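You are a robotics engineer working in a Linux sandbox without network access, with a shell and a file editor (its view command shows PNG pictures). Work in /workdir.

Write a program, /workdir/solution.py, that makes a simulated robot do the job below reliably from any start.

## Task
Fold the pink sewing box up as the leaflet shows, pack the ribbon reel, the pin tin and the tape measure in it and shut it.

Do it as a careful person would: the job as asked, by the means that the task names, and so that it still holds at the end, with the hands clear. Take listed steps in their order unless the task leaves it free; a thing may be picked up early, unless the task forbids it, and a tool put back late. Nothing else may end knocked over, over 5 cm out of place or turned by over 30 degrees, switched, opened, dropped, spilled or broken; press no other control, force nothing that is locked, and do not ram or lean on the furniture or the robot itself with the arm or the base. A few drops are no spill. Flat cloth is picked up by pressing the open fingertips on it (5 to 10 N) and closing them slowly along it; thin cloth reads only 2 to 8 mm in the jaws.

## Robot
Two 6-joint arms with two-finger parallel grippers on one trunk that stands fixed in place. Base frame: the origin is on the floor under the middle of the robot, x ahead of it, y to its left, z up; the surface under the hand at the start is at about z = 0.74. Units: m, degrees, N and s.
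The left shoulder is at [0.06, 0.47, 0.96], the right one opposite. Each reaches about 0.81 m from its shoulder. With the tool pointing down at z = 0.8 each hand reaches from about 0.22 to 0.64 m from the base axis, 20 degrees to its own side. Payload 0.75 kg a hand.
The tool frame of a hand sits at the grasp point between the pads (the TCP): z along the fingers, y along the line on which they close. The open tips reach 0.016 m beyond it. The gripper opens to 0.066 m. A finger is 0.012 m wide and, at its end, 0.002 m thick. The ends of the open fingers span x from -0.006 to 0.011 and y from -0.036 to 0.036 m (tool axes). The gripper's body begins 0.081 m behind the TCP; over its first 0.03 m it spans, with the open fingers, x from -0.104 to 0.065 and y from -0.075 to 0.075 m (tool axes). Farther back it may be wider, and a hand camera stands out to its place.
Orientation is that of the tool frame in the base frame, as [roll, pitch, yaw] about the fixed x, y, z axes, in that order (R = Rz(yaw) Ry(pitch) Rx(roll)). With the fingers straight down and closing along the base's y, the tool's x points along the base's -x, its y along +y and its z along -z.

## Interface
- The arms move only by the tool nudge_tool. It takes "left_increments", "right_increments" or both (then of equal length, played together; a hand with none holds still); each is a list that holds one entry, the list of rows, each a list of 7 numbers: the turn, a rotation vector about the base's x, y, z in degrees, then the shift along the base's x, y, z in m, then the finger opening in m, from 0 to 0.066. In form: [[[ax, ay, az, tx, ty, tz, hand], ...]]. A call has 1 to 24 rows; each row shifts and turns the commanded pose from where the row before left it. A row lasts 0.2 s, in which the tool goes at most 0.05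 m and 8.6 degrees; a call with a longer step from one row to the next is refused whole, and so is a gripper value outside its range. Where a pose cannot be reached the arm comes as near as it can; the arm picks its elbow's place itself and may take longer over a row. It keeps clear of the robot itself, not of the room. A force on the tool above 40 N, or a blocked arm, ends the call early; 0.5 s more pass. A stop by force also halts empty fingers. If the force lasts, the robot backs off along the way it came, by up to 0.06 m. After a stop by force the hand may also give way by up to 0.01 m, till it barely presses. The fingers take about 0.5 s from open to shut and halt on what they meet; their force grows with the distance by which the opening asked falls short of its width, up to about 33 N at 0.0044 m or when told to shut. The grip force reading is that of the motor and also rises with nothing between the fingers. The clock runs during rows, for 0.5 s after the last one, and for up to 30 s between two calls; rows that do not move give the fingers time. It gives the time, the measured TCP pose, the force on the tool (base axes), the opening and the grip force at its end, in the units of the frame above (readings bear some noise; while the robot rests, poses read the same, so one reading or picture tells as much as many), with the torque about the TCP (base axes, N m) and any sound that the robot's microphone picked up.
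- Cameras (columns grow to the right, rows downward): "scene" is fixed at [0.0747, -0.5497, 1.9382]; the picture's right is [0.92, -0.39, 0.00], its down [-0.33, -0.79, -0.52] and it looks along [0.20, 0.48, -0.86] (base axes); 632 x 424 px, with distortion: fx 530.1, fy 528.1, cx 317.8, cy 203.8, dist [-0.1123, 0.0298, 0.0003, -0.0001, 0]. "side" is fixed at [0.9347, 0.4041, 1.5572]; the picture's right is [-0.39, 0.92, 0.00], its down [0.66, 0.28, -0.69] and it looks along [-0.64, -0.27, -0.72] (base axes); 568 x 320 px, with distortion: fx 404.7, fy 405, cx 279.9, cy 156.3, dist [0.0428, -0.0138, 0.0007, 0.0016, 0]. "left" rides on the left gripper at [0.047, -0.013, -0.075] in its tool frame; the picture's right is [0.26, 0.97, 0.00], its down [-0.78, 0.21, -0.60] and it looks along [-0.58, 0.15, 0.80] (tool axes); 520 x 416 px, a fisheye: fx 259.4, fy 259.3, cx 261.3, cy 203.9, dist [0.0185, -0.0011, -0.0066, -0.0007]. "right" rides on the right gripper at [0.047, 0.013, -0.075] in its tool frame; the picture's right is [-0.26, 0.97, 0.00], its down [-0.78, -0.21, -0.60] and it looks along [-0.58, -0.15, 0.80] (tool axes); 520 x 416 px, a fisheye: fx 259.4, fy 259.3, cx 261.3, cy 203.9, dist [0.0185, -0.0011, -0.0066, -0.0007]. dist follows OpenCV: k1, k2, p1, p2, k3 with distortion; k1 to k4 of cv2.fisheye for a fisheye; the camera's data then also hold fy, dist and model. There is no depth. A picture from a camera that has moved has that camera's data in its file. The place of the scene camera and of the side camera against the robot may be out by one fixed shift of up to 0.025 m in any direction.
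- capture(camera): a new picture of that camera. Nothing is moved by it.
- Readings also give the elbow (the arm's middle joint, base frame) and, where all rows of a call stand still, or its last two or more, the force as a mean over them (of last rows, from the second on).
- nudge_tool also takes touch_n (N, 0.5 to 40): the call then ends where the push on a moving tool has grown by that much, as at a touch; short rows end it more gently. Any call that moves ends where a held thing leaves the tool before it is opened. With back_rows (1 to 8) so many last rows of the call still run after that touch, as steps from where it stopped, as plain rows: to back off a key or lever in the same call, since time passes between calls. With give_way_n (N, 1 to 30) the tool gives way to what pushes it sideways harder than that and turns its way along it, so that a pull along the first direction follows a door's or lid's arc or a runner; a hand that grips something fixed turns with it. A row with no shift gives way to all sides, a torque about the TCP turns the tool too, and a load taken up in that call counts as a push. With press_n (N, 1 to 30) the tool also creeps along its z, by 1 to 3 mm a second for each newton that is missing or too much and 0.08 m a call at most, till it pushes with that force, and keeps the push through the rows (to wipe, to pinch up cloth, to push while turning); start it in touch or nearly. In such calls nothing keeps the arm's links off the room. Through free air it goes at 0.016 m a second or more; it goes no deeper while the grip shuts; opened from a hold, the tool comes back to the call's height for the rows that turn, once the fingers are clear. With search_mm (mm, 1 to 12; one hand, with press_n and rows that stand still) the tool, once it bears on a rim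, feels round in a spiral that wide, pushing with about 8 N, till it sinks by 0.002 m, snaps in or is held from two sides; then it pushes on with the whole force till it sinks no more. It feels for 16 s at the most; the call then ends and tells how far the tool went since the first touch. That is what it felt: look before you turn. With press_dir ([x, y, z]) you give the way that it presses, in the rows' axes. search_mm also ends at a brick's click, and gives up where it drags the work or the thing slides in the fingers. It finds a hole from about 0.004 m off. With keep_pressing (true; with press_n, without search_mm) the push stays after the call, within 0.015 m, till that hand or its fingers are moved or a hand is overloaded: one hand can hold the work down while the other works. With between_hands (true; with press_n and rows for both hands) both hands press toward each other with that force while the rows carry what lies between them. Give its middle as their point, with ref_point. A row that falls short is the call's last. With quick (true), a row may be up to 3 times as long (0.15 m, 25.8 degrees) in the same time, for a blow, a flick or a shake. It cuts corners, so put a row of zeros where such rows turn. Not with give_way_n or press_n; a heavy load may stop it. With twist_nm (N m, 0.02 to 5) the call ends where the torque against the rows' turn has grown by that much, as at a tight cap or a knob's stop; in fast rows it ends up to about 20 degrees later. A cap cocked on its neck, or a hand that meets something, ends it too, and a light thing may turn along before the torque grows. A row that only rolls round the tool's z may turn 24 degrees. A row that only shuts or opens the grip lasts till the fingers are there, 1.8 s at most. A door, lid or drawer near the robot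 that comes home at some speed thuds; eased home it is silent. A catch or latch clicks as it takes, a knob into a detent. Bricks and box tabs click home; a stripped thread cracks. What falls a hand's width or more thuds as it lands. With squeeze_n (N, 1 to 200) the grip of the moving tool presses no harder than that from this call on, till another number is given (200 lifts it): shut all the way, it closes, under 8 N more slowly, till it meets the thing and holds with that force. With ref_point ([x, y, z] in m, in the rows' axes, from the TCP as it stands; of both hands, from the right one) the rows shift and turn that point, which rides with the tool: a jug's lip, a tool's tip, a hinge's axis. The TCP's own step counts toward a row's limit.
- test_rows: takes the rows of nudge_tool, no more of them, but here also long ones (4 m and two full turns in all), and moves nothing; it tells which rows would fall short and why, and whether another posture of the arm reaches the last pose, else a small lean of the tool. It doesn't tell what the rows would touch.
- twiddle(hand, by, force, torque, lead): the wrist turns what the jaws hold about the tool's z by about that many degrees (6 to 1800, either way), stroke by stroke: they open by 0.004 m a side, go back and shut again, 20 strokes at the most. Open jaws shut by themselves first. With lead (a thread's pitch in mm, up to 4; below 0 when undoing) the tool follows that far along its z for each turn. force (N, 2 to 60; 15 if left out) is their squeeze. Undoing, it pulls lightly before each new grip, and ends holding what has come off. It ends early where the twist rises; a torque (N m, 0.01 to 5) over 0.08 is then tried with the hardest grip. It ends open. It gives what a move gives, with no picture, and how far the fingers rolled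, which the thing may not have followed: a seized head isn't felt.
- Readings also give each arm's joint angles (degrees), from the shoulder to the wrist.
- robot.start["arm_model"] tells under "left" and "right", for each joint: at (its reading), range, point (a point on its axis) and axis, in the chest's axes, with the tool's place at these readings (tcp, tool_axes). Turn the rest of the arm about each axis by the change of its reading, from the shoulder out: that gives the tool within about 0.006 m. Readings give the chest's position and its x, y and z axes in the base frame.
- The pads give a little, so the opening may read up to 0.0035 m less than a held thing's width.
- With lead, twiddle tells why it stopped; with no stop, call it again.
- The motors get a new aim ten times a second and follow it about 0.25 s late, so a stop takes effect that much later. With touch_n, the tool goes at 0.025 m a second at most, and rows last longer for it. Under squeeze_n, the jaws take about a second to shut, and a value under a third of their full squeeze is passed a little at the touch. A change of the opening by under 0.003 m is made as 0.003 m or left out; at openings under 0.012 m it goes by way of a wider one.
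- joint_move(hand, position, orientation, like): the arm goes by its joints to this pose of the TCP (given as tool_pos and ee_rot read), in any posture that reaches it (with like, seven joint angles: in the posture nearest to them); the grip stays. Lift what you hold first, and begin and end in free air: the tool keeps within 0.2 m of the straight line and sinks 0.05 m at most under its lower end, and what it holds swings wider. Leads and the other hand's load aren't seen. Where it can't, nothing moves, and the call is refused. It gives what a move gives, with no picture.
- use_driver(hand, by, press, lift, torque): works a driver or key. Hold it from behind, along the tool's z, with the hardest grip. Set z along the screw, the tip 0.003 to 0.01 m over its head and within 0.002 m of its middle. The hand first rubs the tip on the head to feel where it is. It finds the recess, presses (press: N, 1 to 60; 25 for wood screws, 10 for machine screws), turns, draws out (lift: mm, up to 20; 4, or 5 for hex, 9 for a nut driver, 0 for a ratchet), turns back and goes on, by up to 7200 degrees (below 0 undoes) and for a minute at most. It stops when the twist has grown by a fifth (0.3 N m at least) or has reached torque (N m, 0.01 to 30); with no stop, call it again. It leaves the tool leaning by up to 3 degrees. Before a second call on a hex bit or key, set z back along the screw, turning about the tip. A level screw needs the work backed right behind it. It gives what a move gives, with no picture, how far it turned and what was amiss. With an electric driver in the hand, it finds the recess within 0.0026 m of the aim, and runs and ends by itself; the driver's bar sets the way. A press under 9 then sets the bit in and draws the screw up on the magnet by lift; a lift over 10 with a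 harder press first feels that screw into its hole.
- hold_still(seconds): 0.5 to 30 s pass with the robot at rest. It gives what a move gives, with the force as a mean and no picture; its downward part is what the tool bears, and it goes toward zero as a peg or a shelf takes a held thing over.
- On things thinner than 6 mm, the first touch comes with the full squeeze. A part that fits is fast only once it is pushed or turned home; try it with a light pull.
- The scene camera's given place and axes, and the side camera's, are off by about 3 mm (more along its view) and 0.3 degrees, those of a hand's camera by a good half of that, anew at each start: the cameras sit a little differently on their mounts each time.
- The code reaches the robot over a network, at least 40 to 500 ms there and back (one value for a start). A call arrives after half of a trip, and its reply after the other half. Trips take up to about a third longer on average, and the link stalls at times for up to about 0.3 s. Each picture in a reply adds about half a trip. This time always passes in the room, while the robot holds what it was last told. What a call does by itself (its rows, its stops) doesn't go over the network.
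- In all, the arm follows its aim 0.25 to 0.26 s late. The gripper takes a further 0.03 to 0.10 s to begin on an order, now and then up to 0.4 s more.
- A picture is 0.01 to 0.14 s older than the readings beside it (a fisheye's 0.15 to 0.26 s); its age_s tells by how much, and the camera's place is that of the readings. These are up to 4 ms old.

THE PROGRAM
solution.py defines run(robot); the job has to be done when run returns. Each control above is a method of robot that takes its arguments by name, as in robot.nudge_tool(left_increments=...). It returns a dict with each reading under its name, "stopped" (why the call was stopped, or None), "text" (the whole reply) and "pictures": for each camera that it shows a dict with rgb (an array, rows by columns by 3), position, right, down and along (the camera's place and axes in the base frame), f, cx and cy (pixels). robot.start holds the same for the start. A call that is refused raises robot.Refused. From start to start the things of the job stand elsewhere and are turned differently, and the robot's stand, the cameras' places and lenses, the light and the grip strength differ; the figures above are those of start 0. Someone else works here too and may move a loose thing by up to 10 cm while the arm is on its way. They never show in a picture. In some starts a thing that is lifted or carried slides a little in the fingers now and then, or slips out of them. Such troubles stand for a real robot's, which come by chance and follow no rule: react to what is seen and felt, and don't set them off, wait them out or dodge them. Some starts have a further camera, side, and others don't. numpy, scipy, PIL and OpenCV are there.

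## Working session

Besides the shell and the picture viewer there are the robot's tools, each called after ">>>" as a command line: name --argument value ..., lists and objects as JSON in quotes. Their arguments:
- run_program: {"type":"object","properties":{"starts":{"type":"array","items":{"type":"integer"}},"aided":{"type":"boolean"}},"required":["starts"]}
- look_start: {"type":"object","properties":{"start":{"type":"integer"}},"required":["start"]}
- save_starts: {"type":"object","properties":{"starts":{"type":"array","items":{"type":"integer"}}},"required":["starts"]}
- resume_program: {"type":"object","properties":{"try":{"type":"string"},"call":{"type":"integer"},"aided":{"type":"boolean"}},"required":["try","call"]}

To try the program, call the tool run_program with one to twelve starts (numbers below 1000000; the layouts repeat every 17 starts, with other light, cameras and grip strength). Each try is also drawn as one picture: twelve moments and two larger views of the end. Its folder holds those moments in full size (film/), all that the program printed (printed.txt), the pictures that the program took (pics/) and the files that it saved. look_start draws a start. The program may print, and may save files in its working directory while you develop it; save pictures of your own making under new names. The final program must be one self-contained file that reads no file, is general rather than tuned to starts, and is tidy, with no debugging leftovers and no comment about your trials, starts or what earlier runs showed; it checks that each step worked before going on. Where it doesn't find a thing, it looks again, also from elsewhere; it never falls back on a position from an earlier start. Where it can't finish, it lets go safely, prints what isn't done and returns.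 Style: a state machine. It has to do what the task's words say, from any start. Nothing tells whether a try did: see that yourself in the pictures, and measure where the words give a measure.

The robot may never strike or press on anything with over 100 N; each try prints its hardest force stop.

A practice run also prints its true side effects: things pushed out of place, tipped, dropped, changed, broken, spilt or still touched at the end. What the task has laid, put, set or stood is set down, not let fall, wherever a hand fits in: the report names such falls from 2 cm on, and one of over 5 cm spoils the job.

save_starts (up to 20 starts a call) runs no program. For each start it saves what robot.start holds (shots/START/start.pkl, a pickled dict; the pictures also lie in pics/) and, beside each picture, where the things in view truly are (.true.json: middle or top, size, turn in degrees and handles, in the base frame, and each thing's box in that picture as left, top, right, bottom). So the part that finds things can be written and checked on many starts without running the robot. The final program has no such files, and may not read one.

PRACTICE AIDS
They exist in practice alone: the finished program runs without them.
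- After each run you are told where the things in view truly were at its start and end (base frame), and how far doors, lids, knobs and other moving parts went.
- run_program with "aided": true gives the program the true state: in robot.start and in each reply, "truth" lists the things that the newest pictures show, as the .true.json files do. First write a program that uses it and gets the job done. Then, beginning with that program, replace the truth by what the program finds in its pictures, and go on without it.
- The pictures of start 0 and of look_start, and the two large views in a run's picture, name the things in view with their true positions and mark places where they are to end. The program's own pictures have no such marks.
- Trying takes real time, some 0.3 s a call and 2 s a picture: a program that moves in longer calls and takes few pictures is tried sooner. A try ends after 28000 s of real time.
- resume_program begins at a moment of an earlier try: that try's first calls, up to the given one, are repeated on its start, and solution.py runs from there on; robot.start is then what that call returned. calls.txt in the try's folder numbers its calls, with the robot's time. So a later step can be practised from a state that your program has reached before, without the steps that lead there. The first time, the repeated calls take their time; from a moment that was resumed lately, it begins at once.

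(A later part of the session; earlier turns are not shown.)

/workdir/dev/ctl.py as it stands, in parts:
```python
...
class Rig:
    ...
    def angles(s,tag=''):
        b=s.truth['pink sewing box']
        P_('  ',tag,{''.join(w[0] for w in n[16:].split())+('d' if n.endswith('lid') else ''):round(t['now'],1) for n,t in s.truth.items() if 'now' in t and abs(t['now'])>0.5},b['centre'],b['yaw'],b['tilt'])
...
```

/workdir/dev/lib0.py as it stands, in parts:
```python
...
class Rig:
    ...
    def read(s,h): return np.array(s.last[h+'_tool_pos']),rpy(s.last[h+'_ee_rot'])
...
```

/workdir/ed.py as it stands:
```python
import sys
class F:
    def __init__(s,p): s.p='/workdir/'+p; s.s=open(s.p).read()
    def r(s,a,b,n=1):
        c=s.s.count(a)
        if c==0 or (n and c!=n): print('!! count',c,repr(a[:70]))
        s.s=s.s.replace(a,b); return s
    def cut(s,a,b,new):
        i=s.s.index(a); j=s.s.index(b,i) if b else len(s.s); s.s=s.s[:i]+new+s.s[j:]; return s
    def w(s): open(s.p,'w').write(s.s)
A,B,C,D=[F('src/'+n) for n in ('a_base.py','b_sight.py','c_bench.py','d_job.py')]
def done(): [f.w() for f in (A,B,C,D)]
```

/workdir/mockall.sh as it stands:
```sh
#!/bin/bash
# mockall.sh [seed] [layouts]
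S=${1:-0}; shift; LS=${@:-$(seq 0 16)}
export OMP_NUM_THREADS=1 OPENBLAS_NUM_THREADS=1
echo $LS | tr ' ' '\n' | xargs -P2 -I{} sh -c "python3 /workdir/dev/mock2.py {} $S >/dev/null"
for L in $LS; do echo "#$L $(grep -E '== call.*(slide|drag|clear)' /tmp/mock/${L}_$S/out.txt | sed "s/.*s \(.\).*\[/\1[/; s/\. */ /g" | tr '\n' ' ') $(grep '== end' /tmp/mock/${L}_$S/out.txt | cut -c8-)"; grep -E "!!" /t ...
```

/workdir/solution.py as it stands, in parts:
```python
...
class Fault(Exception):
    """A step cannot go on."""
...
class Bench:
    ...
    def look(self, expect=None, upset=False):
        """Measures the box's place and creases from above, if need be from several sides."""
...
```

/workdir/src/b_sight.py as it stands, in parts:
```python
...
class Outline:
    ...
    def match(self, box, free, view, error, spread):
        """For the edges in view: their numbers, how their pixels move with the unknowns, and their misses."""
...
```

View /workdir/runs/055_start89/film.png

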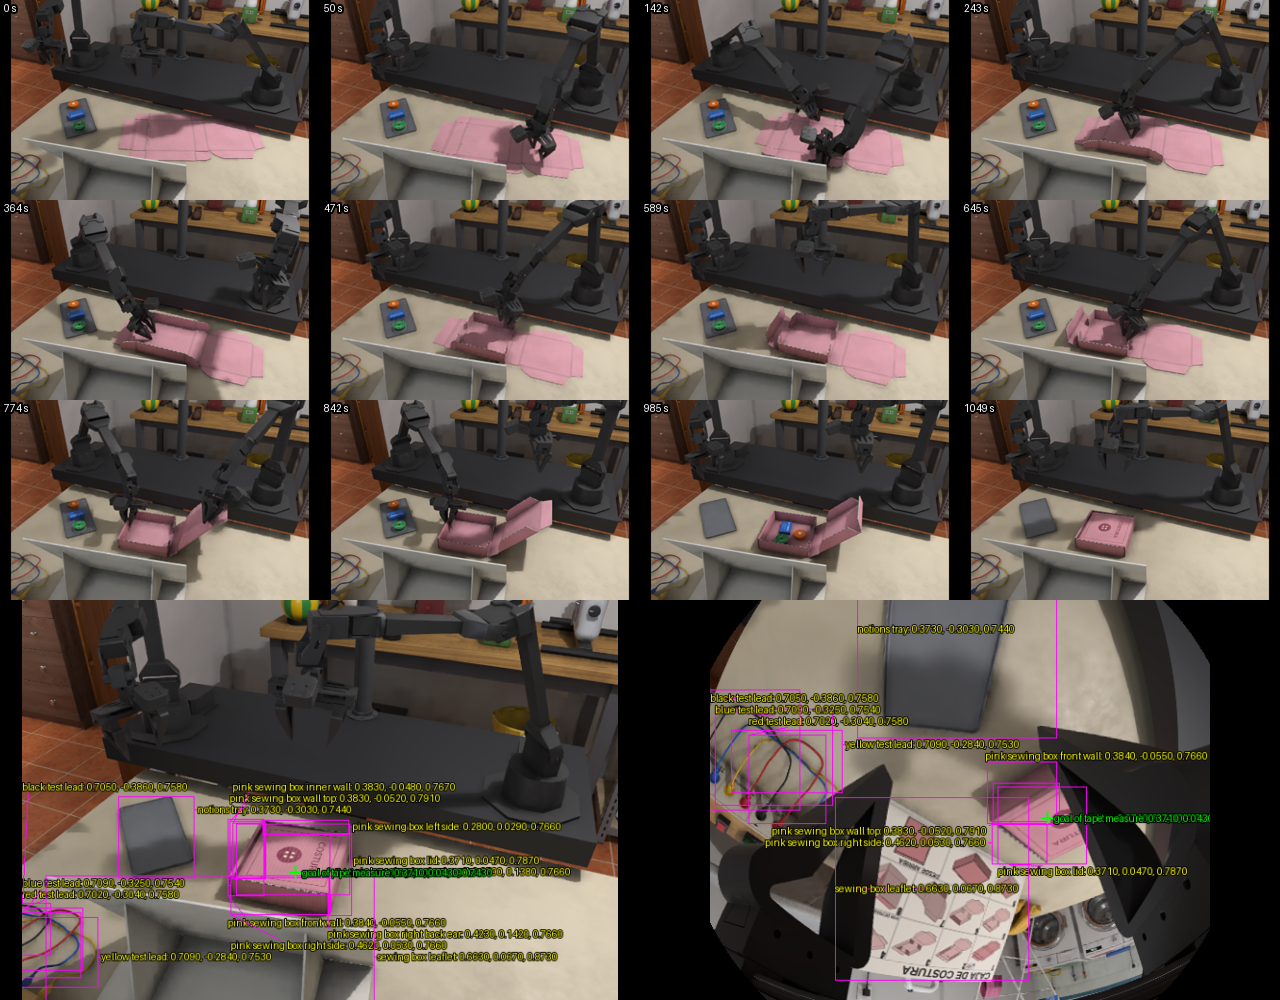

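```bash
cd /workdir && ls v | head -80 | tr '\n' ' '; ls runs | head -8; sed -n 130,365p src/b_sight.py
```

```text
a.png all_a.png all_b.png all_left.png e0.txt e1.txt leaf.png r0.txt r1.txt rect.png s0_left.png s0_right.png s0_scene.png s0_side.png 002_start9
003_start15
003_start26
003_start9
004_start9
005_start9
006_start18
006_start33

def find_thing(name, view, middle, reach):
    """Its (x, y, yaw); None unless the view shows it well and nearly whole."""
    colour, outline, yaws, height, least = THINGS[name]
    size, place = np.linalg.norm(outline, axis=1).max() * MM, middle
    image = np.where(view.glare & (name in NOTIONS) & (view.pink < 0.22), 0, colour(view))
    for span, cell in ((reach + size + 0.02, max(0.004, size / 20)), (size + 0.03, max(0.001, size / 60))):
        score = view.from_above(image, place, span, cell, TABLE + height)
        match, *place = find_shape(score, outline, np.array(place), cell, yaws, max(12, 170 * size))
    shown = sample(view.clear, view.project(footprint(name, place, TABLE + height, 1 + 0.01 / size))[None]).mean()
    return np.array(place) if match > least and shown > 0.8 else None


def find_box(views, box, reach, swing):
    """A coarse search round the box's place for where it covers the pink: (share of a full match, box)."""
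    middles = np.array([box.on(name, *SURFACE[name].mean(0)) for name in PANELS])
    solid = box.local(box.cloud()[::12]) * MM
    grid = np.mgrid[-0.2:0.2:0.02, -0.26:0.43:0.02, 0:1].reshape(3, -1).T
    apart = cKDTree(solid[:, :2]).query(grid[:, :2])[0] - (middles[:, 2].max() - TABLE) / 2
    points = np.vstack([solid, grid[(apart > 0.015) & (apart < 0.05)]])
    signs = np.where(np.arange(len(points)) < len(solid), 1, -1)
    maps, place = [np.float32(view.card()) * view.clear for view in views], box.place
    for cell, notch in ((0.03, 10), (0.008, 2.5), (0.003, 1)):
        ticks = np.arange(-round(reach / cell), round(reach / cell) + 1) * cell
        spots = np.array([(place[0] + x, place[1] + y, TABLE) for x in ticks for y in ticks])
        best = (-np.inf,)
        for yaw in place[2] + np.arange(-round(swing / notch), round(swing / notch) + 1) * notch:
            world = spots[:, None] + points @ about(UP, yaw).T
            votes = np.clip(sum(sample(image, view.project(world)) for image, view in zip(maps, views)), -1, 1)
            match = votes @ signs / len(signs)
            best = max(best, (match.max(), *spots[match.argmax(), :2], yaw))
        place, reach, swing = best[1:], cell, notch
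    return best[0], box.moved(place)


def rims(name, spacing=8):
    """Points along a panel's outline, each as (point, outward normal, the crease that it lies on or None)."""
    corners, found = np.array([(*corner, CARD / 2) for corner in PANELS[name][3]]), []
    creases = [other for other, panel in PANELS.items() if name in (other, panel[0]) and panel[0]]
    for a, b in zip(corners, np.roll(corners, -1, 0)):
        span = length(b - a)
        crease = [c for c in creases if all(abs((end[:2] - PANELS[c][1]) @ PANELS[c][2]) < 1 for end in (a, b))]
        for s in np.linspace(4, span - 4, int(span / spacing)):
            found.append((a + s * (b - a) / span, np.cross(b - a, UP) / span, crease[0] if crease else None))
    return found


class Outline:
    """The panels' edges, and the fit of the box to the edges in pictures."""

    def __init__(self):
        table = [(name, *rim) for name in PANELS for rim in rims(name)]
        self.points, self.normals = (np.array([row[k] for row in table]) for k in (1, 2))
        self.creases = [row[3] for row in table]
        self.of = {name: np.array([row[0] == name for row in table]) for name in PANELS}
        self.moved_by = {name: np.array([name in lineage(row[0]) for row in table]) for name in PANELS}
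        self.bounds = {name: np.unique(np.c_[self.normals, -(self.points * self.normals).sum(1)][own].round(2), axis=0)
                       for name, own in self.of.items()}

    def seen_from(self, box, eye):
        """The edges' points and normals, which of them the eye sees, and which have card behind them."""
        frames = {name: box.frame(name) for name in PANELS}
        points, normals, faces = (np.zeros_like(self.points) for _ in range(3))
        for name, (origin, axes) in frames.items():
            own = self.of[name]
            faces[own] = axes[:, 2] * np.sign((eye - origin) @ axes[:, 2])
            points[own] = origin + (self.points[own] @ axes.T + CARD / 2 * faces[own]) * MM
            normals[own] = self.normals[own] @ axes.T
        along = np.cross(normals, faces)
        outward = np.cross(points - eye, along)
        outward /= np.linalg.norm(outward, axis=1)[:, None]
        outward *= np.sign((outward * normals).sum(1))[:, None]
        seen = np.array([crease is None or abs(box.angles[crease]) > 30 for crease in self.creases])
        backed = np.zeros_like(seen)
        for name, (origin, axes) in frames.items():
            start = (eye - origin) @ axes / MM
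            rays = (np.stack([points - 0.002 * outward, points + 0.005 * outward]) - eye) @ axes / MM
            depth = (CARD / 2 - start[2]) / (rays[..., 2] + 1e-9)
            hits = start + depth[..., None] * rays
            inside = ((hits @ self.bounds[name][:, :3].T + self.bounds[name][:, 3]).max(-1) < 1.5) & (depth > 0)
            seen &= ~(inside[0] & (depth[0] < 1) & ~self.of[name])
            backed |= inside[1] & ~self.of[name]
        return points, along, outward, seen, backed

    def levers(self, box, points, free):
        """How each point moves with the box's x, y and yaw and with each free crease."""
        moves = [np.broadcast_to(axis, points.shape) for axis in np.eye(3)[:2]]
        moves.append(np.radians(np.cross(UP, points - box.origin)))
        for name in free:
            _, at, way, _ = PANELS[name]
            axis = box.frame(name)[1] @ [way[1], -way[0], 0]
            moves.append(np.radians(np.cross(axis, points - box.on(name, *at))) * self.moved_by[name][:, None])
        return np.stack(moves, 1)

    def match(self, box, free, view, error, spread):
        """For the edges in view: their numbers, how their pixels move with the unknowns, and their misses."""
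        points, along, outward, seen, backed = self.seen_from(box, view.origin + error[:3])
        pixels = view.project(points, error)
        seen = np.flatnonzero(seen & (sample(view.clear, pixels[None])[0] > 0.5))
        if len(seen) == 0:
            return seen, np.zeros((0, len(spread))), np.zeros(0)
        levers, points, pixels = self.levers(box, points, free)[seen], points[seen], pixels[seen]
        slope = np.stack([view.project(points + 1e-4 * axis, error) - pixels for axis in np.eye(3)], 2) / 1e-4
        across = np.einsum('nij,nj->ni', slope, along[seen])[:, ::-1] * [1, -1]
        across /= np.linalg.norm(across, axis=1)[:, None] + 1e-9
        across *= np.sign(np.einsum('ni,nij,nj->n', across, slope, outward[seen]))[:, None]
        gain = np.einsum('ni,nij->nj', across, slope)
        jacobian = np.c_[np.einsum('nkj,nj->nk', levers, gain), -gain, np.cross(gain, points - view.origin)]
        window = np.minimum(np.sqrt(jacobian ** 2 @ spread ** 2 + 1.5), 25)[:, None]
        reach = int(2.5 * window.max()) + 4
        steps = np.arange(-2 * reach, 2 * reach + 1) / 2
        lines = pixels[:, None] + steps[:, None] * across[:, None]
        pink, light, clear = (sample(image, lines) for image in (view.pink, view.light, view.clear))
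        inner, outer, steps = pink[:, :-10], pink[:, 10:], steps[5:-5]
        fade = pink[:, 3:-7] - pink[:, 7:-3]
        shade = np.abs(np.log((light[:, 3:-7] + 1) / (light[:, 7:-3] + 1)))
        edge = np.where(backed[seen, None], np.maximum(fade, 0.6 * shade * (np.abs(fade) < 0.1) * (outer > 0.2)),
                        fade * (outer < 0.2))
        edge *= (inner > 0.22) * (light[:, :-10] > 45) * clear[:, :-10] * clear[:, 10:]
        peak = (edge > 0.06) & (edge >= np.roll(edge, 1, 1)) & (edge >= np.roll(edge, -1, 1))
        merit = peak * np.minimum(edge, 0.2) * np.exp(-0.5 * (steps / window) ** 2)
        top, rows = merit.argmax(1), np.arange(len(seen))
        weight = np.maximum(edge - 0.6 * edge[rows, top][:, None], 0) * (np.abs(steps - steps[top][:, None]) < 2)
        miss = weight @ steps / (weight.sum(1) + 1e-9)
        return seen, jacobian, np.where(merit[rows, top] > 0.005, miss, np.inf)

    def fit(self, views, guess, free, doubt):
        """Bends and moves the guess onto the pictures. free gives creases, and doubt the place, a leeway."""
        size = 3 + len(free)
        leeway = np.concatenate([doubt, list(free.values()), *[view.doubt for view in views]])
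        change = np.zeros(len(leeway))
        for looseness in (1, 1, 0.7, 0.5, 0.35, 0.2, 0.1, 0.05, 0, 0):
            box = Box(guess.place + change[:3], guess.angles).folded(
                {name: guess.angles[name] + turn for name, turn in zip(free, change[3:])})
            normal, pull = np.diag(leeway ** -2.0), -change * leeway ** -2.0
            in_view, found = np.zeros((2, len(self.points)))
            for number, view in enumerate(views):
                own = np.r_[:size, size + 6 * number:size + 6 * number + 6]
                seen, jacobian, miss = self.match(box, free, view, change[own[size:]], looseness * leeway[own])
                in_view[seen] += 1
                found[seen] += np.abs(miss) < 2
                jacobian, miss = jacobian[np.isfinite(miss)], miss[np.isfinite(miss)]
                scale = 1 + 0.3 * looseness ** 2 * jacobian ** 2 @ leeway[own] ** 2
                weighted = jacobian.T / (1 + miss ** 2 / scale) / 4
                normal[np.ix_(own, own)] += weighted @ jacobian
                pull[own] += weighted @ miss
            change += np.linalg.solve(normal, pull)
        return Fit(box, change[size:], normal[size:, size:], in_view, found, self.moved_by)


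class Fit:
    """A fitted box, the cameras' errors with their weight, and how many edges were in view and were found."""

    def __init__(self, box, errors, weight, in_view, found, moved_by):
        self.box, self.errors, self.weight = box, errors, weight
        self.found, self.share = found.sum(), found.sum() / max(in_view.sum(), 1)
        self.merit = found.sum() - 0.3 * in_view.sum()
        self.doubtful = [name for name, own in moved_by.items() if found[own].sum() < 0.55 * in_view[own].sum() - 4]


class Cameras:
    """Takes views, and learns from views of the flat blank how joints and cameras differ from their readings."""

    PRIOR = np.array([*np.radians([0.4, 0.8, 0.8, 2, 2, 3]), *[0.0017] * 3, *[0.003] * 3])

    def __init__(self, rig):
        self.rig, self.outline = rig, Outline()
        self.fixed = {name: None for name in rig.robot.start['pictures'] if name not in HANDS}
        self.errors = {hand: np.zeros(12) for hand in HANDS}
        self.whites = {name: View(picture).white for name, picture in rig.robot.start['pictures'].items()}
        self.mounts, self.sightings, self.discord = {}, [], 0

    def hand_pose(self, hand, q, error):
        tcp, tool = chain(hand, q + error[:6])[:2]
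        return tcp + tool @ (self.mounts[hand][0] + error[6:9]), tool @ rotation(error[9:]) @ self.mounts[hand][1]

    def view(self, name):
        picture = self.rig.robot.capture(camera=name)['pictures'][name]
        if name in HANDS:
            q = self.rig.arms[name].q
            (tcp, tool), (origin, axes) = chain(name, q)[:2], View.stated_pose(picture)
            self.mounts[name] = (tool.T @ (origin - tcp), tool.T @ axes)
            known = self.hand_pose(name, q, self.errors[name]), (0.002, 0.006)
        else:
            known = (self.fixed[name], (0.002, 0.0005)) if self.fixed[name] else ()
        view = View(picture, self.whites[name], *known)
        for hand, arm in self.rig.arms.items():
            view.hide(arm, hand == name)
        return view

    def locate(self, view, blank):
        """Where the camera is, judged by the blank alone, and how well that is known; None if it isn't."""
        fit = self.outline.fit([view], blank, {}, (1e-6, 1e-6, 1e-4))
        if fit.found < 35 or fit.share < 0.4:
            return None
        return view.origin + fit.errors[:3], rotation(fit.errors[3:]) @ view.axes, fit.weight

    def sight(self, hand, blank):
        """Adds one view of the blank to the calibration of a hand. Gives the blank as it is now known."""
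        view = self.view(hand)
        view.doubt = np.repeat((0.02, 0.06), 3)
        located = self.locate(view, blank)
        if not located:
            return blank
        scatter = np.linalg.inv(located[2]) + np.diag(np.repeat((0.0008, 0.002), 3) ** 2)
        self.sightings.append((hand, self.rig.arms[hand].q, blank.local(located[0]), blank.axes.T @ located[1],
                               np.linalg.cholesky(np.linalg.inv(scatter)).T))

        def misfit(values):
            errors, box = dict(zip(HANDS, values[:24].reshape(2, 12))), Box(values[24:])
            misses = [error / self.PRIOR for error in errors.values()]
            for name, q, origin, axes, weight in self.sightings:
                place, attitude = self.hand_pose(name, q, errors[name])
                misses.append(weight @ np.r_[(box.local(place) - origin) * MM @ box.axes.T,
                                             rotation_vector(attitude @ (box.axes @ axes).T)])
            return np.concatenate(misses)

        values = least_squares(misfit, np.concatenate([*self.errors.values(), blank.place]),
                               x_scale=[0.01] * 26 + [1], loss='soft_l1', f_scale=3).x
        self.discord = np.abs(misfit(values)).max()
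        self.errors = dict(zip(HANDS, values[:24].reshape(2, 12)))
        for name, arm in self.rig.arms.items():
            arm.offset = self.errors[name][:6]
        return Box(values[24:])

    def agree(self):
        counts = Counter(sighting[0] for sighting in self.sightings)
        return min(counts[hand] for hand in HANDS) >= 3 and self.discord < 12

    def settle_fixed(self, blank):
        for name in self.fixed:
            self.fixed[name] = None
            located = self.locate(self.view(name), blank)
            self.fixed[name] = located and located[:2]
```

View /workdir/v/leaf.png

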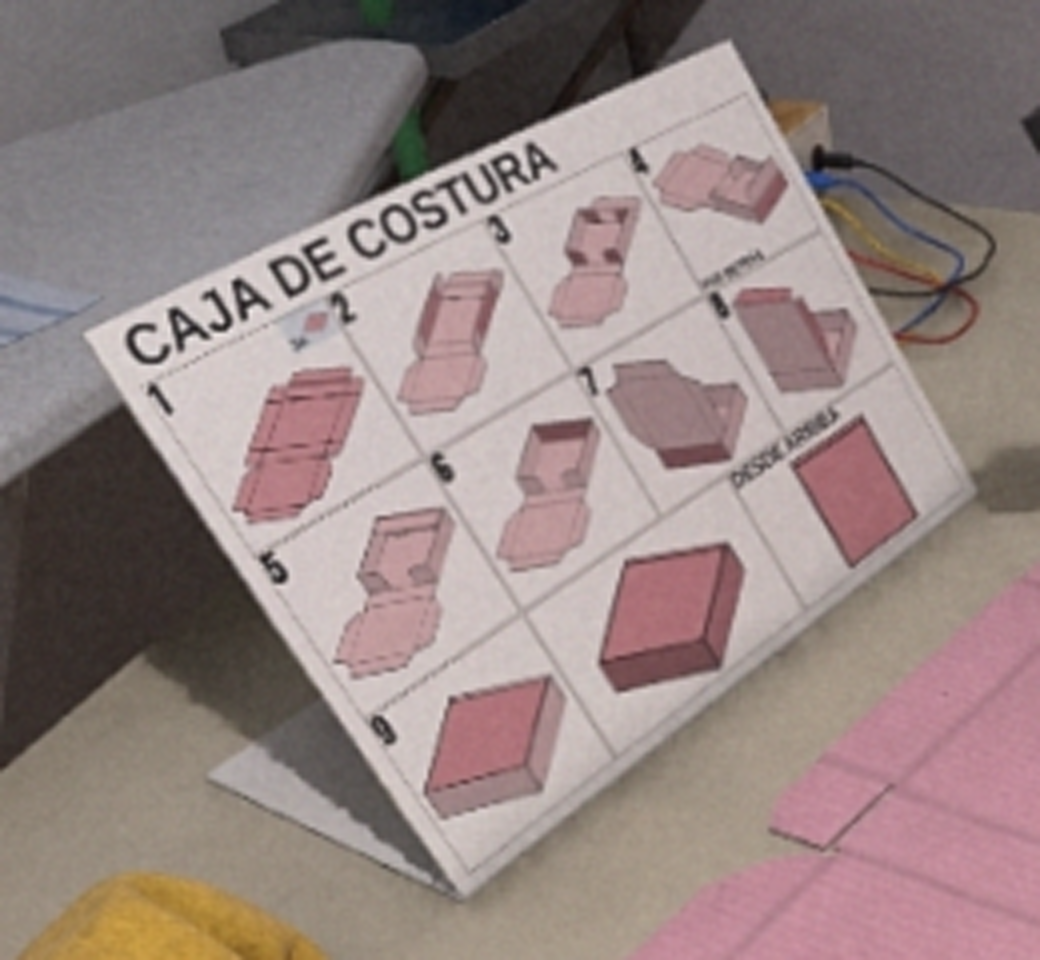

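```bash
cd /workdir && python3 build.py final && cat build.py && python3 - <<'E'
import ast,re,collections
s=open('/workdir/solution.py').read(); t=ast.parse(s)
names=collections.Counter(re.findall(r'[A-Za-z_]\w*',s))
for n in ast.walk(t):
    if isinstance(n,(ast.FunctionDef,ast.ClassDef)) and names[n.name]<2: print('unused',n.name)
    if isinstance(n,ast.Assign):
        for x in ast.walk(n.targets[0]):
            if isinstance(x,ast.Name) and names[x.id]<2: print('unused var',x.id)
            if isinstance(x,ast.Attribute) and names[x.attr]<2: print('unused attr',x.attr)
    if isinstance(n,ast.FunctionDef):
        loads={x.id for x in ast.walk(n) if isinstance(x,ast.Name) and isinstance(x.ctx,ast.Load)}
        st={x.id for x in ast.walk(n) if isinstance(x,ast.Name) and isinstance(x.ctx,ast.Store)}|{a.arg for a in n.args.args}
        u=st-loads-{'_','self'}
        if u: print(n.name,'unused locals',u)
print(len(s.splitlines()),max(map(len,s.splitlines())))
print([l.strip() for l in s.splitlines() if '#' in l])
E
```

```text
"""build.py [final] [until=STEP] [faults=N] [resume=RUN:CALL] [out=FILE]"""
import sys,glob,pickle,base64,zlib
o=dict(a.split('=') if '=' in a else (a,1) for a in sys.argv[1:])
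s='\n\n'.join(open(f).read().rstrip('\n')+'\n' for f in sorted(glob.glob('/workdir/src/*.py')))
if 'final' not in o:
    res=None
    if 'resume' in o:
        r,c=o['resume'].split(':'); d=sorted(glob.glob('/workdir/runs/'+r+'*'))[-1]
        res=base64.b64encode(zlib.compress(pickle.dumps(pickle.load(open(d+'/states.pkl','rb'))[int(c)]))).decode()
    s+=open('/workdir/dev/harness.py').read()+f"_UNTIL, _FAULTS, _RESUME = {o.get('until')!r}, {int(o.get('faults',99))}, {res!r}\n"
open(o.get('out','/workdir/solution.py'),'w').write(s)
unused run
1884 128
['# ---------------------------------------------------------------- geometry', '# ---------------------------------------------------------------- the arms', '# Card that springs off the fingers is reported as a lost load; the move then simply goes on.', '# ---------------------------------------------------------------- the box', '# name: parent, a point on its crease, the way it leaves the crease, its outline on the flat blank', '# ---------------------------------------------------------------- room for the hands', "# The gripper in mm: along the tool's x, along its y, and back from the fingertips.", '# ---------------------------------------------------------------- pictures', '# Colours are logarithms of ratios to green, with the table top as white.', '# name: its colour, its outline, the turns in which it looks different, the height at which it is seen, the least match', "NOTIONS = {'ribbon reel': 0.052, 'pin tin': 0.044, 'tape measure': 0.05}  # their widths in the jaws", '# ---------------------------------------------------------------- what all steps share', 'FREE_AHEAD = 0.215  # from the middle of the blank, as it is found, toward the leaflet', 'self.touch = dict.fromkeys(HANDS, 3.0)  # the height (mm) that a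 hand reads when it is on the table', '# ---------------------------------------------------------------- the steps', '# Where each notion goes in the box, and the azimuth toward which the hand then leans.', 'end, lag = box.moved(self.goal), np.clip(0.6 * change[2], -7, 7)  # the box turns less than the fingers', '# The slopes of the front wall and of the inner wall, and how many mm the hand is behind and above its place.', "# The front wall's angle, the outer fingertip's way up it, the hand's lean and the gap.", '# ---------------------------------------------------------------- the state machine']
```

```bash
cd /workdir && python3 - <<'E'
import glob,re,numpy as np
for f in sorted(glob.glob('runs/04[3-9]_*/out.txt')+glob.glob('runs/05*/out.txt')):
    seen={}; out=[]
    for l in open(f):
        m=re.search(r'find (.*?) v(\d+) .* truth \(array\(\[(.*?)\]',l)
        if m:
            p=np.array(m[3].split(','),float); n=m[1]
            if n in seen and 8<np.linalg.norm(p-seen[n])<125 and p[1]<-60: out.append((n,m[2],(p-seen[n]).round().tolist()))
            seen[n]=p
        m=re.search(r'^ +(\d+) \d+s (\S+).*box\+\[(.*?)\]',l)
        if m and not re.search('tow|knee|clear|lift_off<slide',m[2]):
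            d=np.array(m[3].split(),float)
            if np.hypot(*d[:2])>18: out.append(('box',m[1],m[2],d.tolist()))
    if out: print(f[5:17],out)
E
grep -h FAULT runs/04[4-9]_*/out.txt runs/05*/out.txt | sed -E 's/\[.*//; s/: the force.*//' | sort | uniq -c | sort -rn
```

```text
043_start0/o [('tray', '20', [0.0, -25.0, 0.0]), ('ribbon reel', '20', [1.0, -24.0, 0.0]), ('pin tin', '20', [0.0, -25.0, 0.0]), ('tape measure', '20', [0.0, -25.0, 0.0]), ('tray', '182', [1.0, 21.0, 0.0])]
043_start12/ [('ribbon reel', '134', [13.0, 27.0, 0.0])]
043_start6/o [('tray', '19', [0.0, -77.0, 0.0]), ('ribbon reel', '19', [0.0, -76.0, 0.0]), ('pin tin', '19', [0.0, -77.0, 0.0]), ('tape measure', '19', [-1.0, -78.0, 0.0])]
044_start39/ [('box', '390', 'let_go<recover:1733', [-6.0, -18.0, -1.0])]
044_start40/ [('tray', '19', [1.0, -74.0, 0.0]), ('ribbon reel', '19', [0.0, -74.0, 0.0]), ('pin tin', '19', [1.0, -74.0, 0.0]), ('tape measure', '19', [0.0, -74.0, 0.0])]
044_start50/ [('box', '393', 'let_go<recover:1733', [-6.0, 21.0, 0.0])]
049_start40/ [('tray', '19', [3.0, -75.0, 0.0]), ('ribbon reel', '19', [3.0, -74.0, 0.0]), ('pin tin', '19', [3.0, -75.0, 0.0]), ('tape measure', '19', [3.0, -75.0, 0.0]), ('tray', '185', [-4.0, 77.0, 0.0])]
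049_start50/ [('box', '616', 'travel<seek<drag:1184', [-11.0, 59.0, -1.0])]
050_start51/ [('tray', '20', [2.0, -28.0, 0.0]), ('ribbon reel', '20', [3.0, -27.0, 0.0]), ('pin tin', '20', [2.0, -28.0, 0.0]), ('tape measure', '20', [1.0, -27.0, 0.0]), ('tray', '175', [-3.0, 27.0, 0.0])]
050_start60/ [('box', '331', 'let_go<recover:1749', [-17.0, 51.0, -2.0])]
050_start67/ [('box', '394', 'let_go<recover:1749', [-4.0, 18.0, 0.0]), ('box', '612', 'travel<seek<drag:1184', [-15.0, 63.0, 0.0])]
054_start68/ [('tray', '20', [3.0, -30.0, 0.0]), ('ribbon reel', '20', [4.0, -30.0, 0.0]), ('pin tin', '20', [3.0, -29.0, 0.0]), ('tape measure', '20', [2.0, -29.0, 0.0]), ('tray', '168', [3.0, 30.0, 0.0])]
054_start74/ [('tray', '19', [0.0, -72.0, 0.0]), ('ribbon reel', '19', [1.0, -71.0, 0.0]), ('pin tin', '19', [0.0, -72.0, 0.0]), ('tape measure', '19', [0.0, -73.0, 0.0]), ('tray', '185', [-2.0, 73.0, 0.0])]
055_start84/ [('box', '555', 'travel<seek<drag:1215', [-14.0, 76.0, -1.0])]
055_start85/ [('tray', '20', [2.0, -29.0, 0.0]), ('ribbon reel', '20', [2.0, -28.0, 0.0]), ('pin tin', '20', [2.0, -29.0, 0.0]), ('tape measure', '20', [2.0, -29.0, 0.0]), ('tray', '175', [0.0, 32.0, 0.0])]
055_start91/ [('tray', '19', [0.0, -69.0, 0.0]), ('ribbon reel', '19', [0.0, -69.0, 0.0]), ('pin tin', '19', [0.0, -69.0, 0.0]), ('tape measure', '19', [0.0, -70.0, 0.0]), ('tray', '199', [-2.0, 73.0, 0.0])]
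055_start98/ [('tape measure', '175', [22.0, 21.0, 0.0])]
      8    !! FAULT wrap the tabs did not click home 
      8    !! FAULT wrap the inner wall did not come home 
      4    !! FAULT pack pin tin the pin tin is not where it was 
      4    !! FAULT ears front ear the right hand has no room 
      3    !! FAULT survey not found: pin tin 
      3    !! FAULT pack tape measure the tape measure is not where it was 
      3    !! FAULT pack tape measure the tape measure is not in its place 
      3    !! FAULT pack tape measure not found: tape measure 
      2    !! FAULT wrap the inner wall did not turn over 
      2    !! FAULT survey not found: tray 
      2    !! FAULT recover stopped in row 3 (left hand)
      1    !! FAULT wrap stopped in row 4 (left hand)
      1    !! FAULT wrap stopped in row 3 (left hand)
      1    !! FAULT wrap stopped in row 1 (left hand)
      1    !! FAULT pack pin tin stopped in row 1 (right hand): the held thing left the tool; the commanded pose is now the measured one 
```

```bash
cd /workdir && python3 - <<'E'
import glob,re,numpy as np,collections
R={'-1':[],'1':[]}; later={'+':[],'-':[]}
for f in sorted(glob.glob('runs/04[3-9]_*/out.txt')+glob.glob('runs/05*/out.txt')):
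    st=None
    for l in open(f):
        m=re.match(r'== call \d+ \d+s (\S+) ?(\S*)',l)
        if m: st=m.groups()
        if 'LOOK' in l and st[0]=='crease':
            s='+' if st[1]=='-1' else '-'
            m=re.search(r' s\%s:(-?\d+)[/?](-?\d+)'%s,l)
            R[st[1]].append((int(m[1]),int(m[2])) if m else (0,0))
for k,v in R.items(): print(k,len(v),sorted(collections.Counter(v).items()))
E
```

```text
-1 60 [((5, 7), 1), ((5, 8), 1), ((6, 9), 3), ((7, 9), 16), ((7, 10), 2), ((8, 9), 17), ((8, 10), 8), ((9, 9), 7), ((9, 10), 4), ((13, 9), 1)]
1 60 [((2, 8), 1), ((3, 7), 1), ((3, 8), 3), ((4, 8), 5), ((5, 8), 9), ((6, 8), 12), ((7, 7), 1), ((7, 8), 10), ((8, 8), 9), ((8, 9), 3), ((9, 8), 5), ((10, 9), 1)]
```

```bash
cd /workdir && cat > _e.py <<'E'
from ed import *
D.r('''        self.look({('side', -k): 8})
''','''        self.look({('side', -k): 8})
        if self.box.angles['side', -k] < 2 and self.tries['crease', k] < 3:
            raise Fault('the side did not rise off the table')
''')
done()
E
python3 _e.py; ./mockall.sh 2 "3 4" 2>&1 | grep -v "notion right\|arrive<shut" | cut -c1-200; python3 build.py final; grep -c "harness\|truth\|pickle\|open(" solution.py; tail -22 solution.py; cp solution.py final_v1.py
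```

```text
#3 s[462 125 10 ] s[422 125 10 ] s[462 125 10 ] s[382 130 -1 2] s[400 50 15 ]  call 265 779s cpu 6 (462 97 13.0)
#4 s[375 125 10 ] s[341 125 10 ] s[375 125 10 ] s[360 130 1 ] s[366 50 8 6]  call 264 780s cpu 6 (326 126 20.0)
 WARN arrive<ears {'leaflet left': 11}
0
    return state


def run(robot):
    job = Job(robot)
    state, stuck = next_state(job), None
    while state is not None:
        job.tries[state] += 1
        if job.tries[state] > MOST_TRIES.get(state[0], 4):
            state, stuck = ('recover',), next_state(job) or state
        step, *details = state
        try:
            getattr(job, step)(*details)
            job.done.add(state)
            state = next_state(job)
        except Fault as fault:
            print(f'{step}: {fault}')
            state, job.cramped = ('recover',), isinstance(fault, Cramped)
        if stuck:
            print('Not finished. This step and those after it are not done:', *stuck)
            return
    print('The box is folded, packed and shut.')
```

>>> run_program --starts '[300,301,302,303,304,305,306,307,308,309,310,311]'

```text
start 300: the program ran to its end; ended at 960 s after 581 calls; force stops 0; side effects: none; picture: runs/056_start300/film.png
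truly, at the start (base frame, m): pink sewing box middle [0.459, 0.173, 0.741], turned -8.0 degrees; ribbon reel middle [0.335, -0.174, 0.753], turned 77.0 degrees; pink sewing box inside top [0.46, 0.174, 0.743], turned -8.0 degrees; pin tin middle [0.419, -0.179, 0.753], turned 91.0 degrees; tape measure middle [0.504, -0.181, 0.753], turned 97.0 degrees; notions tray middle [0.419, -0.179, 0.744], turned 87.0 degrees; pink sewing box left front ear middle [0.328, 0.066, 0.741], turned to -0.0 degrees (shut 90.0, open 0.0); pink sewing box left side middle [0.344, 0.188, 0.741], turned to 0.0 degrees (shut 90.0, open 0.0); pink sewing box front wall middle [0.444, 0.052, 0.741], turned to -0.0 degrees (shut 90.0, open 0.0); pink sewing box wall top middle [0.44, 0.025, 0.741], turned to -0.0 degrees (shut 90.0, open 0.0); pink sewing box left back ear middle [0.36, 0.307, 0.741], turned to 0.0 degrees (shut 90.0, open 0.0); pink sewing box inner wall middle [0.436, -0.002, 0.741], turned to 0.0 degrees (shut 90.0, open 0.0); pink sewing box back wall middle [0.475, 0.293, 0.741], turned to -0.0 degrees (shut 90.0, open 0.0); pink sewing box right front ear middle [0.558, 0.036, 0.741], turned to -0.0 degrees (shut 90.0, open 0.0); pink sewing box right side middle [0.575, 0.157, 0.741], turned to 0.0 degrees (shut 90.0, open 0.0)
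truly, at the end (base frame, m): pink sewing box inside top [0.403, 0.076, 0.743], turned 11.0 degrees; pink sewing box lid middle [0.403, 0.079, 0.787], turned to 92.5 degrees (shut 90.0, open 0.0); notions tray middle [0.419, -0.179, 0.744], turned 87.0 degrees; pink sewing box left lid wing middle [0.317, 0.06, 0.768], turned to 87.9 degrees (shut 90.0, open 0.0); pink sewing box left side middle [0.314, 0.056, 0.766], turned to 89.5 degrees (shut 90.0, open 0.0); pink sewing box wall top middle [0.421, -0.018, 0.791], turned to 82.9 degrees (shut 90.0, open 0.0); pink sewing box back wall middle [0.385, 0.169, 0.766], turned to 89.6 degrees (shut 90.0, open 0.0); pink sewing box inner wall middle [0.421, -0.014, 0.767], turned to 96.2 degrees (shut 90.0, open 0.0); pink sewing box lid flap middle [0.42, -0.011, 0.764], turned to 87.7 degrees (shut 90.0, open 0.0); pink sewing box front wall middle [0.422, -0.021, 0.766], turned to 89.5 degrees (shut 90.0, open 0.0); pink sewing box right side middle [0.494, 0.091, 0.766], turned to 89.5 degrees (shut 90.0, open 0.0)
truly, parts that move: pink sewing box left front ear turns from 90 (shut) to 0 (open) degrees: -0 at the start, -23.5 to 144.4 on the way, 89.6 at the end; pink sewing box left side turns from 90 (shut) to 0 (open) degrees: 0 at the start, 0 to 144.5 on the way, 89.5 at the end; pink sewing box front wall turns from 90 (shut) to 0 (open) degrees: -0 at the start, -0.1 to 90.9 on the way, 89.5 at the end; pink sewing box wall top turns from 90 (shut) to 0 (open) degrees: -0 at the start, -0 to 99.3 on the way, 82.9 at the end; pink sewing box left back ear turns from 90 (shut) to 0 (open) degrees: 0 at the start, -23.4 to 150.7 on the way, 90.3 at the end; pink sewing box inner wall turns from 90 (shut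) to 0 (open) degrees: 0 at the start, -1.5 to 109.1 on the way, 96.2 at the end; pink sewing box back wall turns from 90 (shut) to 0 (open) degrees: -0 at the start, -2.4 to 90.5 on the way, 89.6 at the end; pink sewing box right front ear turns from 90 (shut) to 0 (open) degrees: -0 at the start, -20.4 to 133.1 on the way, 89.6 at the end
The box is folded, packed and shut.

start 301: the program ran to its end; ended at 891 s after 526 calls; force stops 0; side effects: none; picture: runs/056_start301/film.png
truly, at the start (base frame, m): pink sewing box middle [0.446, 0.192, 0.741], turned -2.0 degrees; ribbon reel middle [0.426, -0.347, 0.753], turned -177.0 degrees; pink sewing box inside top [0.446, 0.194, 0.743], turned -2.0 degrees; pin tin middle [0.407, -0.264, 0.753], turned -163.0 degrees; tape measure middle [0.386, -0.183, 0.753], turned -157.0 degrees; notions tray middle [0.407, -0.264, 0.744], turned -167.0 degrees; pink sewing box left front ear middle [0.326, 0.074, 0.741], turned to -0.0 degrees (shut 90.0, open 0.0); pink sewing box left side middle [0.33, 0.196, 0.741], turned to 0.0 degrees (shut 90.0, open 0.0); pink sewing box front wall middle [0.442, 0.071, 0.741], turned to -0.0 degrees (shut 90.0, open 0.0); pink sewing box wall top middle [0.441, 0.043, 0.741], turned to -0.0 degrees (shut 90.0, open 0.0); pink sewing box inner wall middle [0.44, 0.016, 0.741], turned to 0.0 degrees (shut 90.0, open 0.0); pink sewing box left back ear middle [0.334, 0.317, 0.741], turned to 0.0 degrees (shut 90.0, open 0.0); pink sewing box back wall middle [0.45, 0.313, 0.741], turned to -0.0 degrees (shut 90.0, open 0.0); pink sewing box right front ear middle [0.558, 0.066, 0.741], turned to -0.0 degrees (shut 90.0, open 0.0); pink sewing box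 right side middle [0.562, 0.189, 0.741], turned to 0.0 degrees (shut 90.0, open 0.0); pink sewing box right back ear middle [0.566, 0.309, 0.741], turned to 0.0 degrees (shut 90.0, open 0.0)
truly, at the end (base frame, m): pink sewing box inside top [0.41, 0.051, 0.743], turned 12.0 degrees; notions tray middle [0.407, -0.262, 0.744], turned -167.0 degrees; pink sewing box lid middle [0.409, 0.054, 0.787], turned to 91.6 degrees (shut 90.0, open 0.0); pink sewing box left lid wing middle [0.324, 0.033, 0.768], turned to 87.9 degrees (shut 90.0, open 0.0); pink sewing box left side middle [0.32, 0.03, 0.766], turned to 89.4 degrees (shut 90.0, open 0.0); pink sewing box wall top middle [0.43, -0.042, 0.791], turned to 82.0 degrees (shut 90.0, open 0.0); pink sewing box back wall middle [0.39, 0.143, 0.766], turned to 90.4 degrees (shut 90.0, open 0.0); pink sewing box inner wall middle [0.429, -0.039, 0.767], turned to 97.1 degrees (shut 90.0, open 0.0); pink sewing box front wall middle [0.43, -0.046, 0.766], turned to 89.5 degrees (shut 90.0, open 0.0); pink sewing box right lid wing middle [0.495, 0.069, 0.768], turned to 87.9 degrees (shut 90.0, open 0.0); pink sewing box right side middle [0.5, 0.068, 0.766], turned to 89.4 degrees (shut 90.0, open 0.0)
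truly, parts that move: pink sewing box left front ear turns from 90 (shut) to 0 (open) degrees: -0 at the start, -23.5 to 142.2 on the way, 89.6 at the end; pink sewing box left side turns from 90 (shut) to 0 (open) degrees: 0 at the start, 0 to 144.6 on the way, 89.4 at the end; pink sewing box front wall turns from 90 (shut) to 0 (open) degrees: -0 at the start, -0 to 90.5 on the way, 89.5 at the end; pink sewing box wall top turns from 90 (shut) to 0 (open) degrees: -0 at the start, -0 to 98.8 on the way, 82 at the end; pink sewing box inner wall turns from 90 (shut) to 0 (open) degrees: 0 at the start, 0 to 110.1 on the way, 97.1 at the end; pink sewing box left back ear turns from 90 (shut) to 0 (open) degrees: 0 at the start, -23.5 to 153.2 on the way, 89.9 at the end; pink sewing box back wall turns from 90 (shut) to 0 (open) degrees: -0 at the start, -2.2 to 90.5 on the way, 90.4 at the end; pink sewing box right front ear turns from 90 (shut) to 0 (open) degrees: -0 at the start, -24.1 to 139.5 on the way, 89.6 at the end
The box is folded, packed and shut.

start 302: the program ran to its end; ended at 991 s after 550 calls; force stops 1, the hardest at 40 N; side effects: none; picture: runs/056_start302/film.png
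truly, at the start (base frame, m): pink sewing box middle [0.35, 0.156, 0.741], turned 28.0 degrees; ribbon reel middle [0.476, -0.2, 0.753], turned -51.0 degrees; pink sewing box inside top [0.349, 0.158, 0.743], turned 28.0 degrees; pin tin middle [0.42, -0.264, 0.753], turned -37.0 degrees; tape measure middle [0.367, -0.33, 0.753], turned -31.0 degrees; pink sewing box front wall middle [0.407, 0.049, 0.741], turned to -0.0 degrees (shut 90.0, open 0.0); pink sewing box left side middle [0.247, 0.102, 0.741], turned to 0.0 degrees (shut 90.0, open 0.0); pink sewing box wall top middle [0.42, 0.025, 0.741], turned to -0.0 degrees (shut 90.0, open 0.0); pink sewing box left front ear middle [0.305, -0.006, 0.741], turned to -0.0 degrees (shut 90.0, open 0.0); pink sewing box inner wall middle [0.433, 0.0, 0.741], turned to 0.0 degrees (shut 90.0, open 0.0); pink sewing box right side middle [0.452, 0.211, 0.741], turned to 0.0 degrees (shut 90.0, open 0.0); pink sewing box right front ear middle [0.51, 0.103, 0.741], turned to -0.0 degrees (shut 90.0, open 0.0); pink sewing box back wall middle [0.293, 0.263, 0.741], turned to -0.0 degrees (shut 90.0, open 0.0); pink sewing box left back ear middle [0.191, 0.208, 0.741], turned to 0.0 degrees (shut 90.0, open 0.0); pink sewing box right back ear middle [0.395, 0.317, 0.741], turned to 0.0 degrees (shut 90.0, open 0.0); notions tray middle [0.42, -0.264, 0.744], turned -41.0 degrees
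truly, at the end (base frame, m): pink sewing box inside top [0.391, 0.053, 0.743], turned 10.0 degrees; notions tray middle [0.42, -0.264, 0.744], turned -41.0 degrees; pink sewing box lid middle [0.391, 0.056, 0.787], turned to 92.5 degrees (shut 90.0, open 0.0); pink sewing box left lid wing middle [0.304, 0.039, 0.768], turned to 87.9 degrees (shut 90.0, open 0.0); pink sewing box wall top middle [0.407, -0.041, 0.791], turned to 81.3 degrees (shut 90.0, open 0.0); pink sewing box left side middle [0.301, 0.036, 0.766], turned to 89.6 degrees (shut 90.0, open 0.0); pink sewing box back wall middle [0.375, 0.147, 0.766], turned to 89.6 degrees (shut 90.0, open 0.0); pink sewing box inner wall middle [0.406, -0.037, 0.767], turned to 97.7 degrees (shut 90.0, open 0.0); pink sewing box front wall middle [0.407, -0.044, 0.766], turned to 89.5 degrees (shut 90.0, open 0.0); pink sewing box right lid wing middle [0.477, 0.068, 0.768], turned to 87.9 degrees (shut 90.0, open 0.0); pink sewing box right side middle [0.482, 0.066, 0.766], turned to 89.6 degrees (shut 90.0, open 0.0); red test lead middle [0.733, -0.26, 0.758]; blue test lead middle [0.74, -0.28, 0.754]; black test lead middle [0.737, -0.341, 0.758]; yellow test lead middle [0.74, -0.239, 0.753]; sewing box leaflet middle [0.693, 0.181, 0.873], turned -103.0 degrees
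truly, parts that move: pink sewing box front wall turns from 90 (shut) to 0 (open) degrees: -0 at the start, -0 to 90.5 on the way, 89.5 at the end; pink sewing box left side turns from 90 (shut) to 0 (open) degrees: 0 at the start, 0 to 145.8 on the way, 89.6 at the end; pink sewing box wall top turns from 90 (shut) to 0 (open) degrees: -0 at the start, -0 to 99.4 on the way, 81.3 at the end; pink sewing box left front ear turns from 90 (shut) to 0 (open) degrees: -0 at the start, -27 to 141.2 on the way, 89.6 at the end; pink sewing box inner wall turns from 90 (shut) to 0 (open) degrees: 0 at the start, 0 to 109.6 on the way, 97.7 at the end; pink sewing box right side turns from 90 (shut) to 0 (open) degrees: 0 at the start, 0 to 143.6 on the way, 89.6 at the end; pink sewing box right front ear turns from 90 (shut) to 0 (open) degrees: -0 at the start, -21 to 129.7 on the way, 89.6 at the end; pink sewing box back wall turns from 90 (shut) to 0 (open) degrees: -0 at the start, -2.3 to 90.6 on the way, 89.6 at the end
slide: stopped in row 7 (left hand): the force on the tool passed its limit at 40 N (the readings are from after the stop); the commanded pose is now the measured one
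The box is folded, packed and shut.

start 303: the program ran to its end; ended at 1034 s after 582 calls; force stops 0; side effects: none; picture: runs/056_start303/film.png
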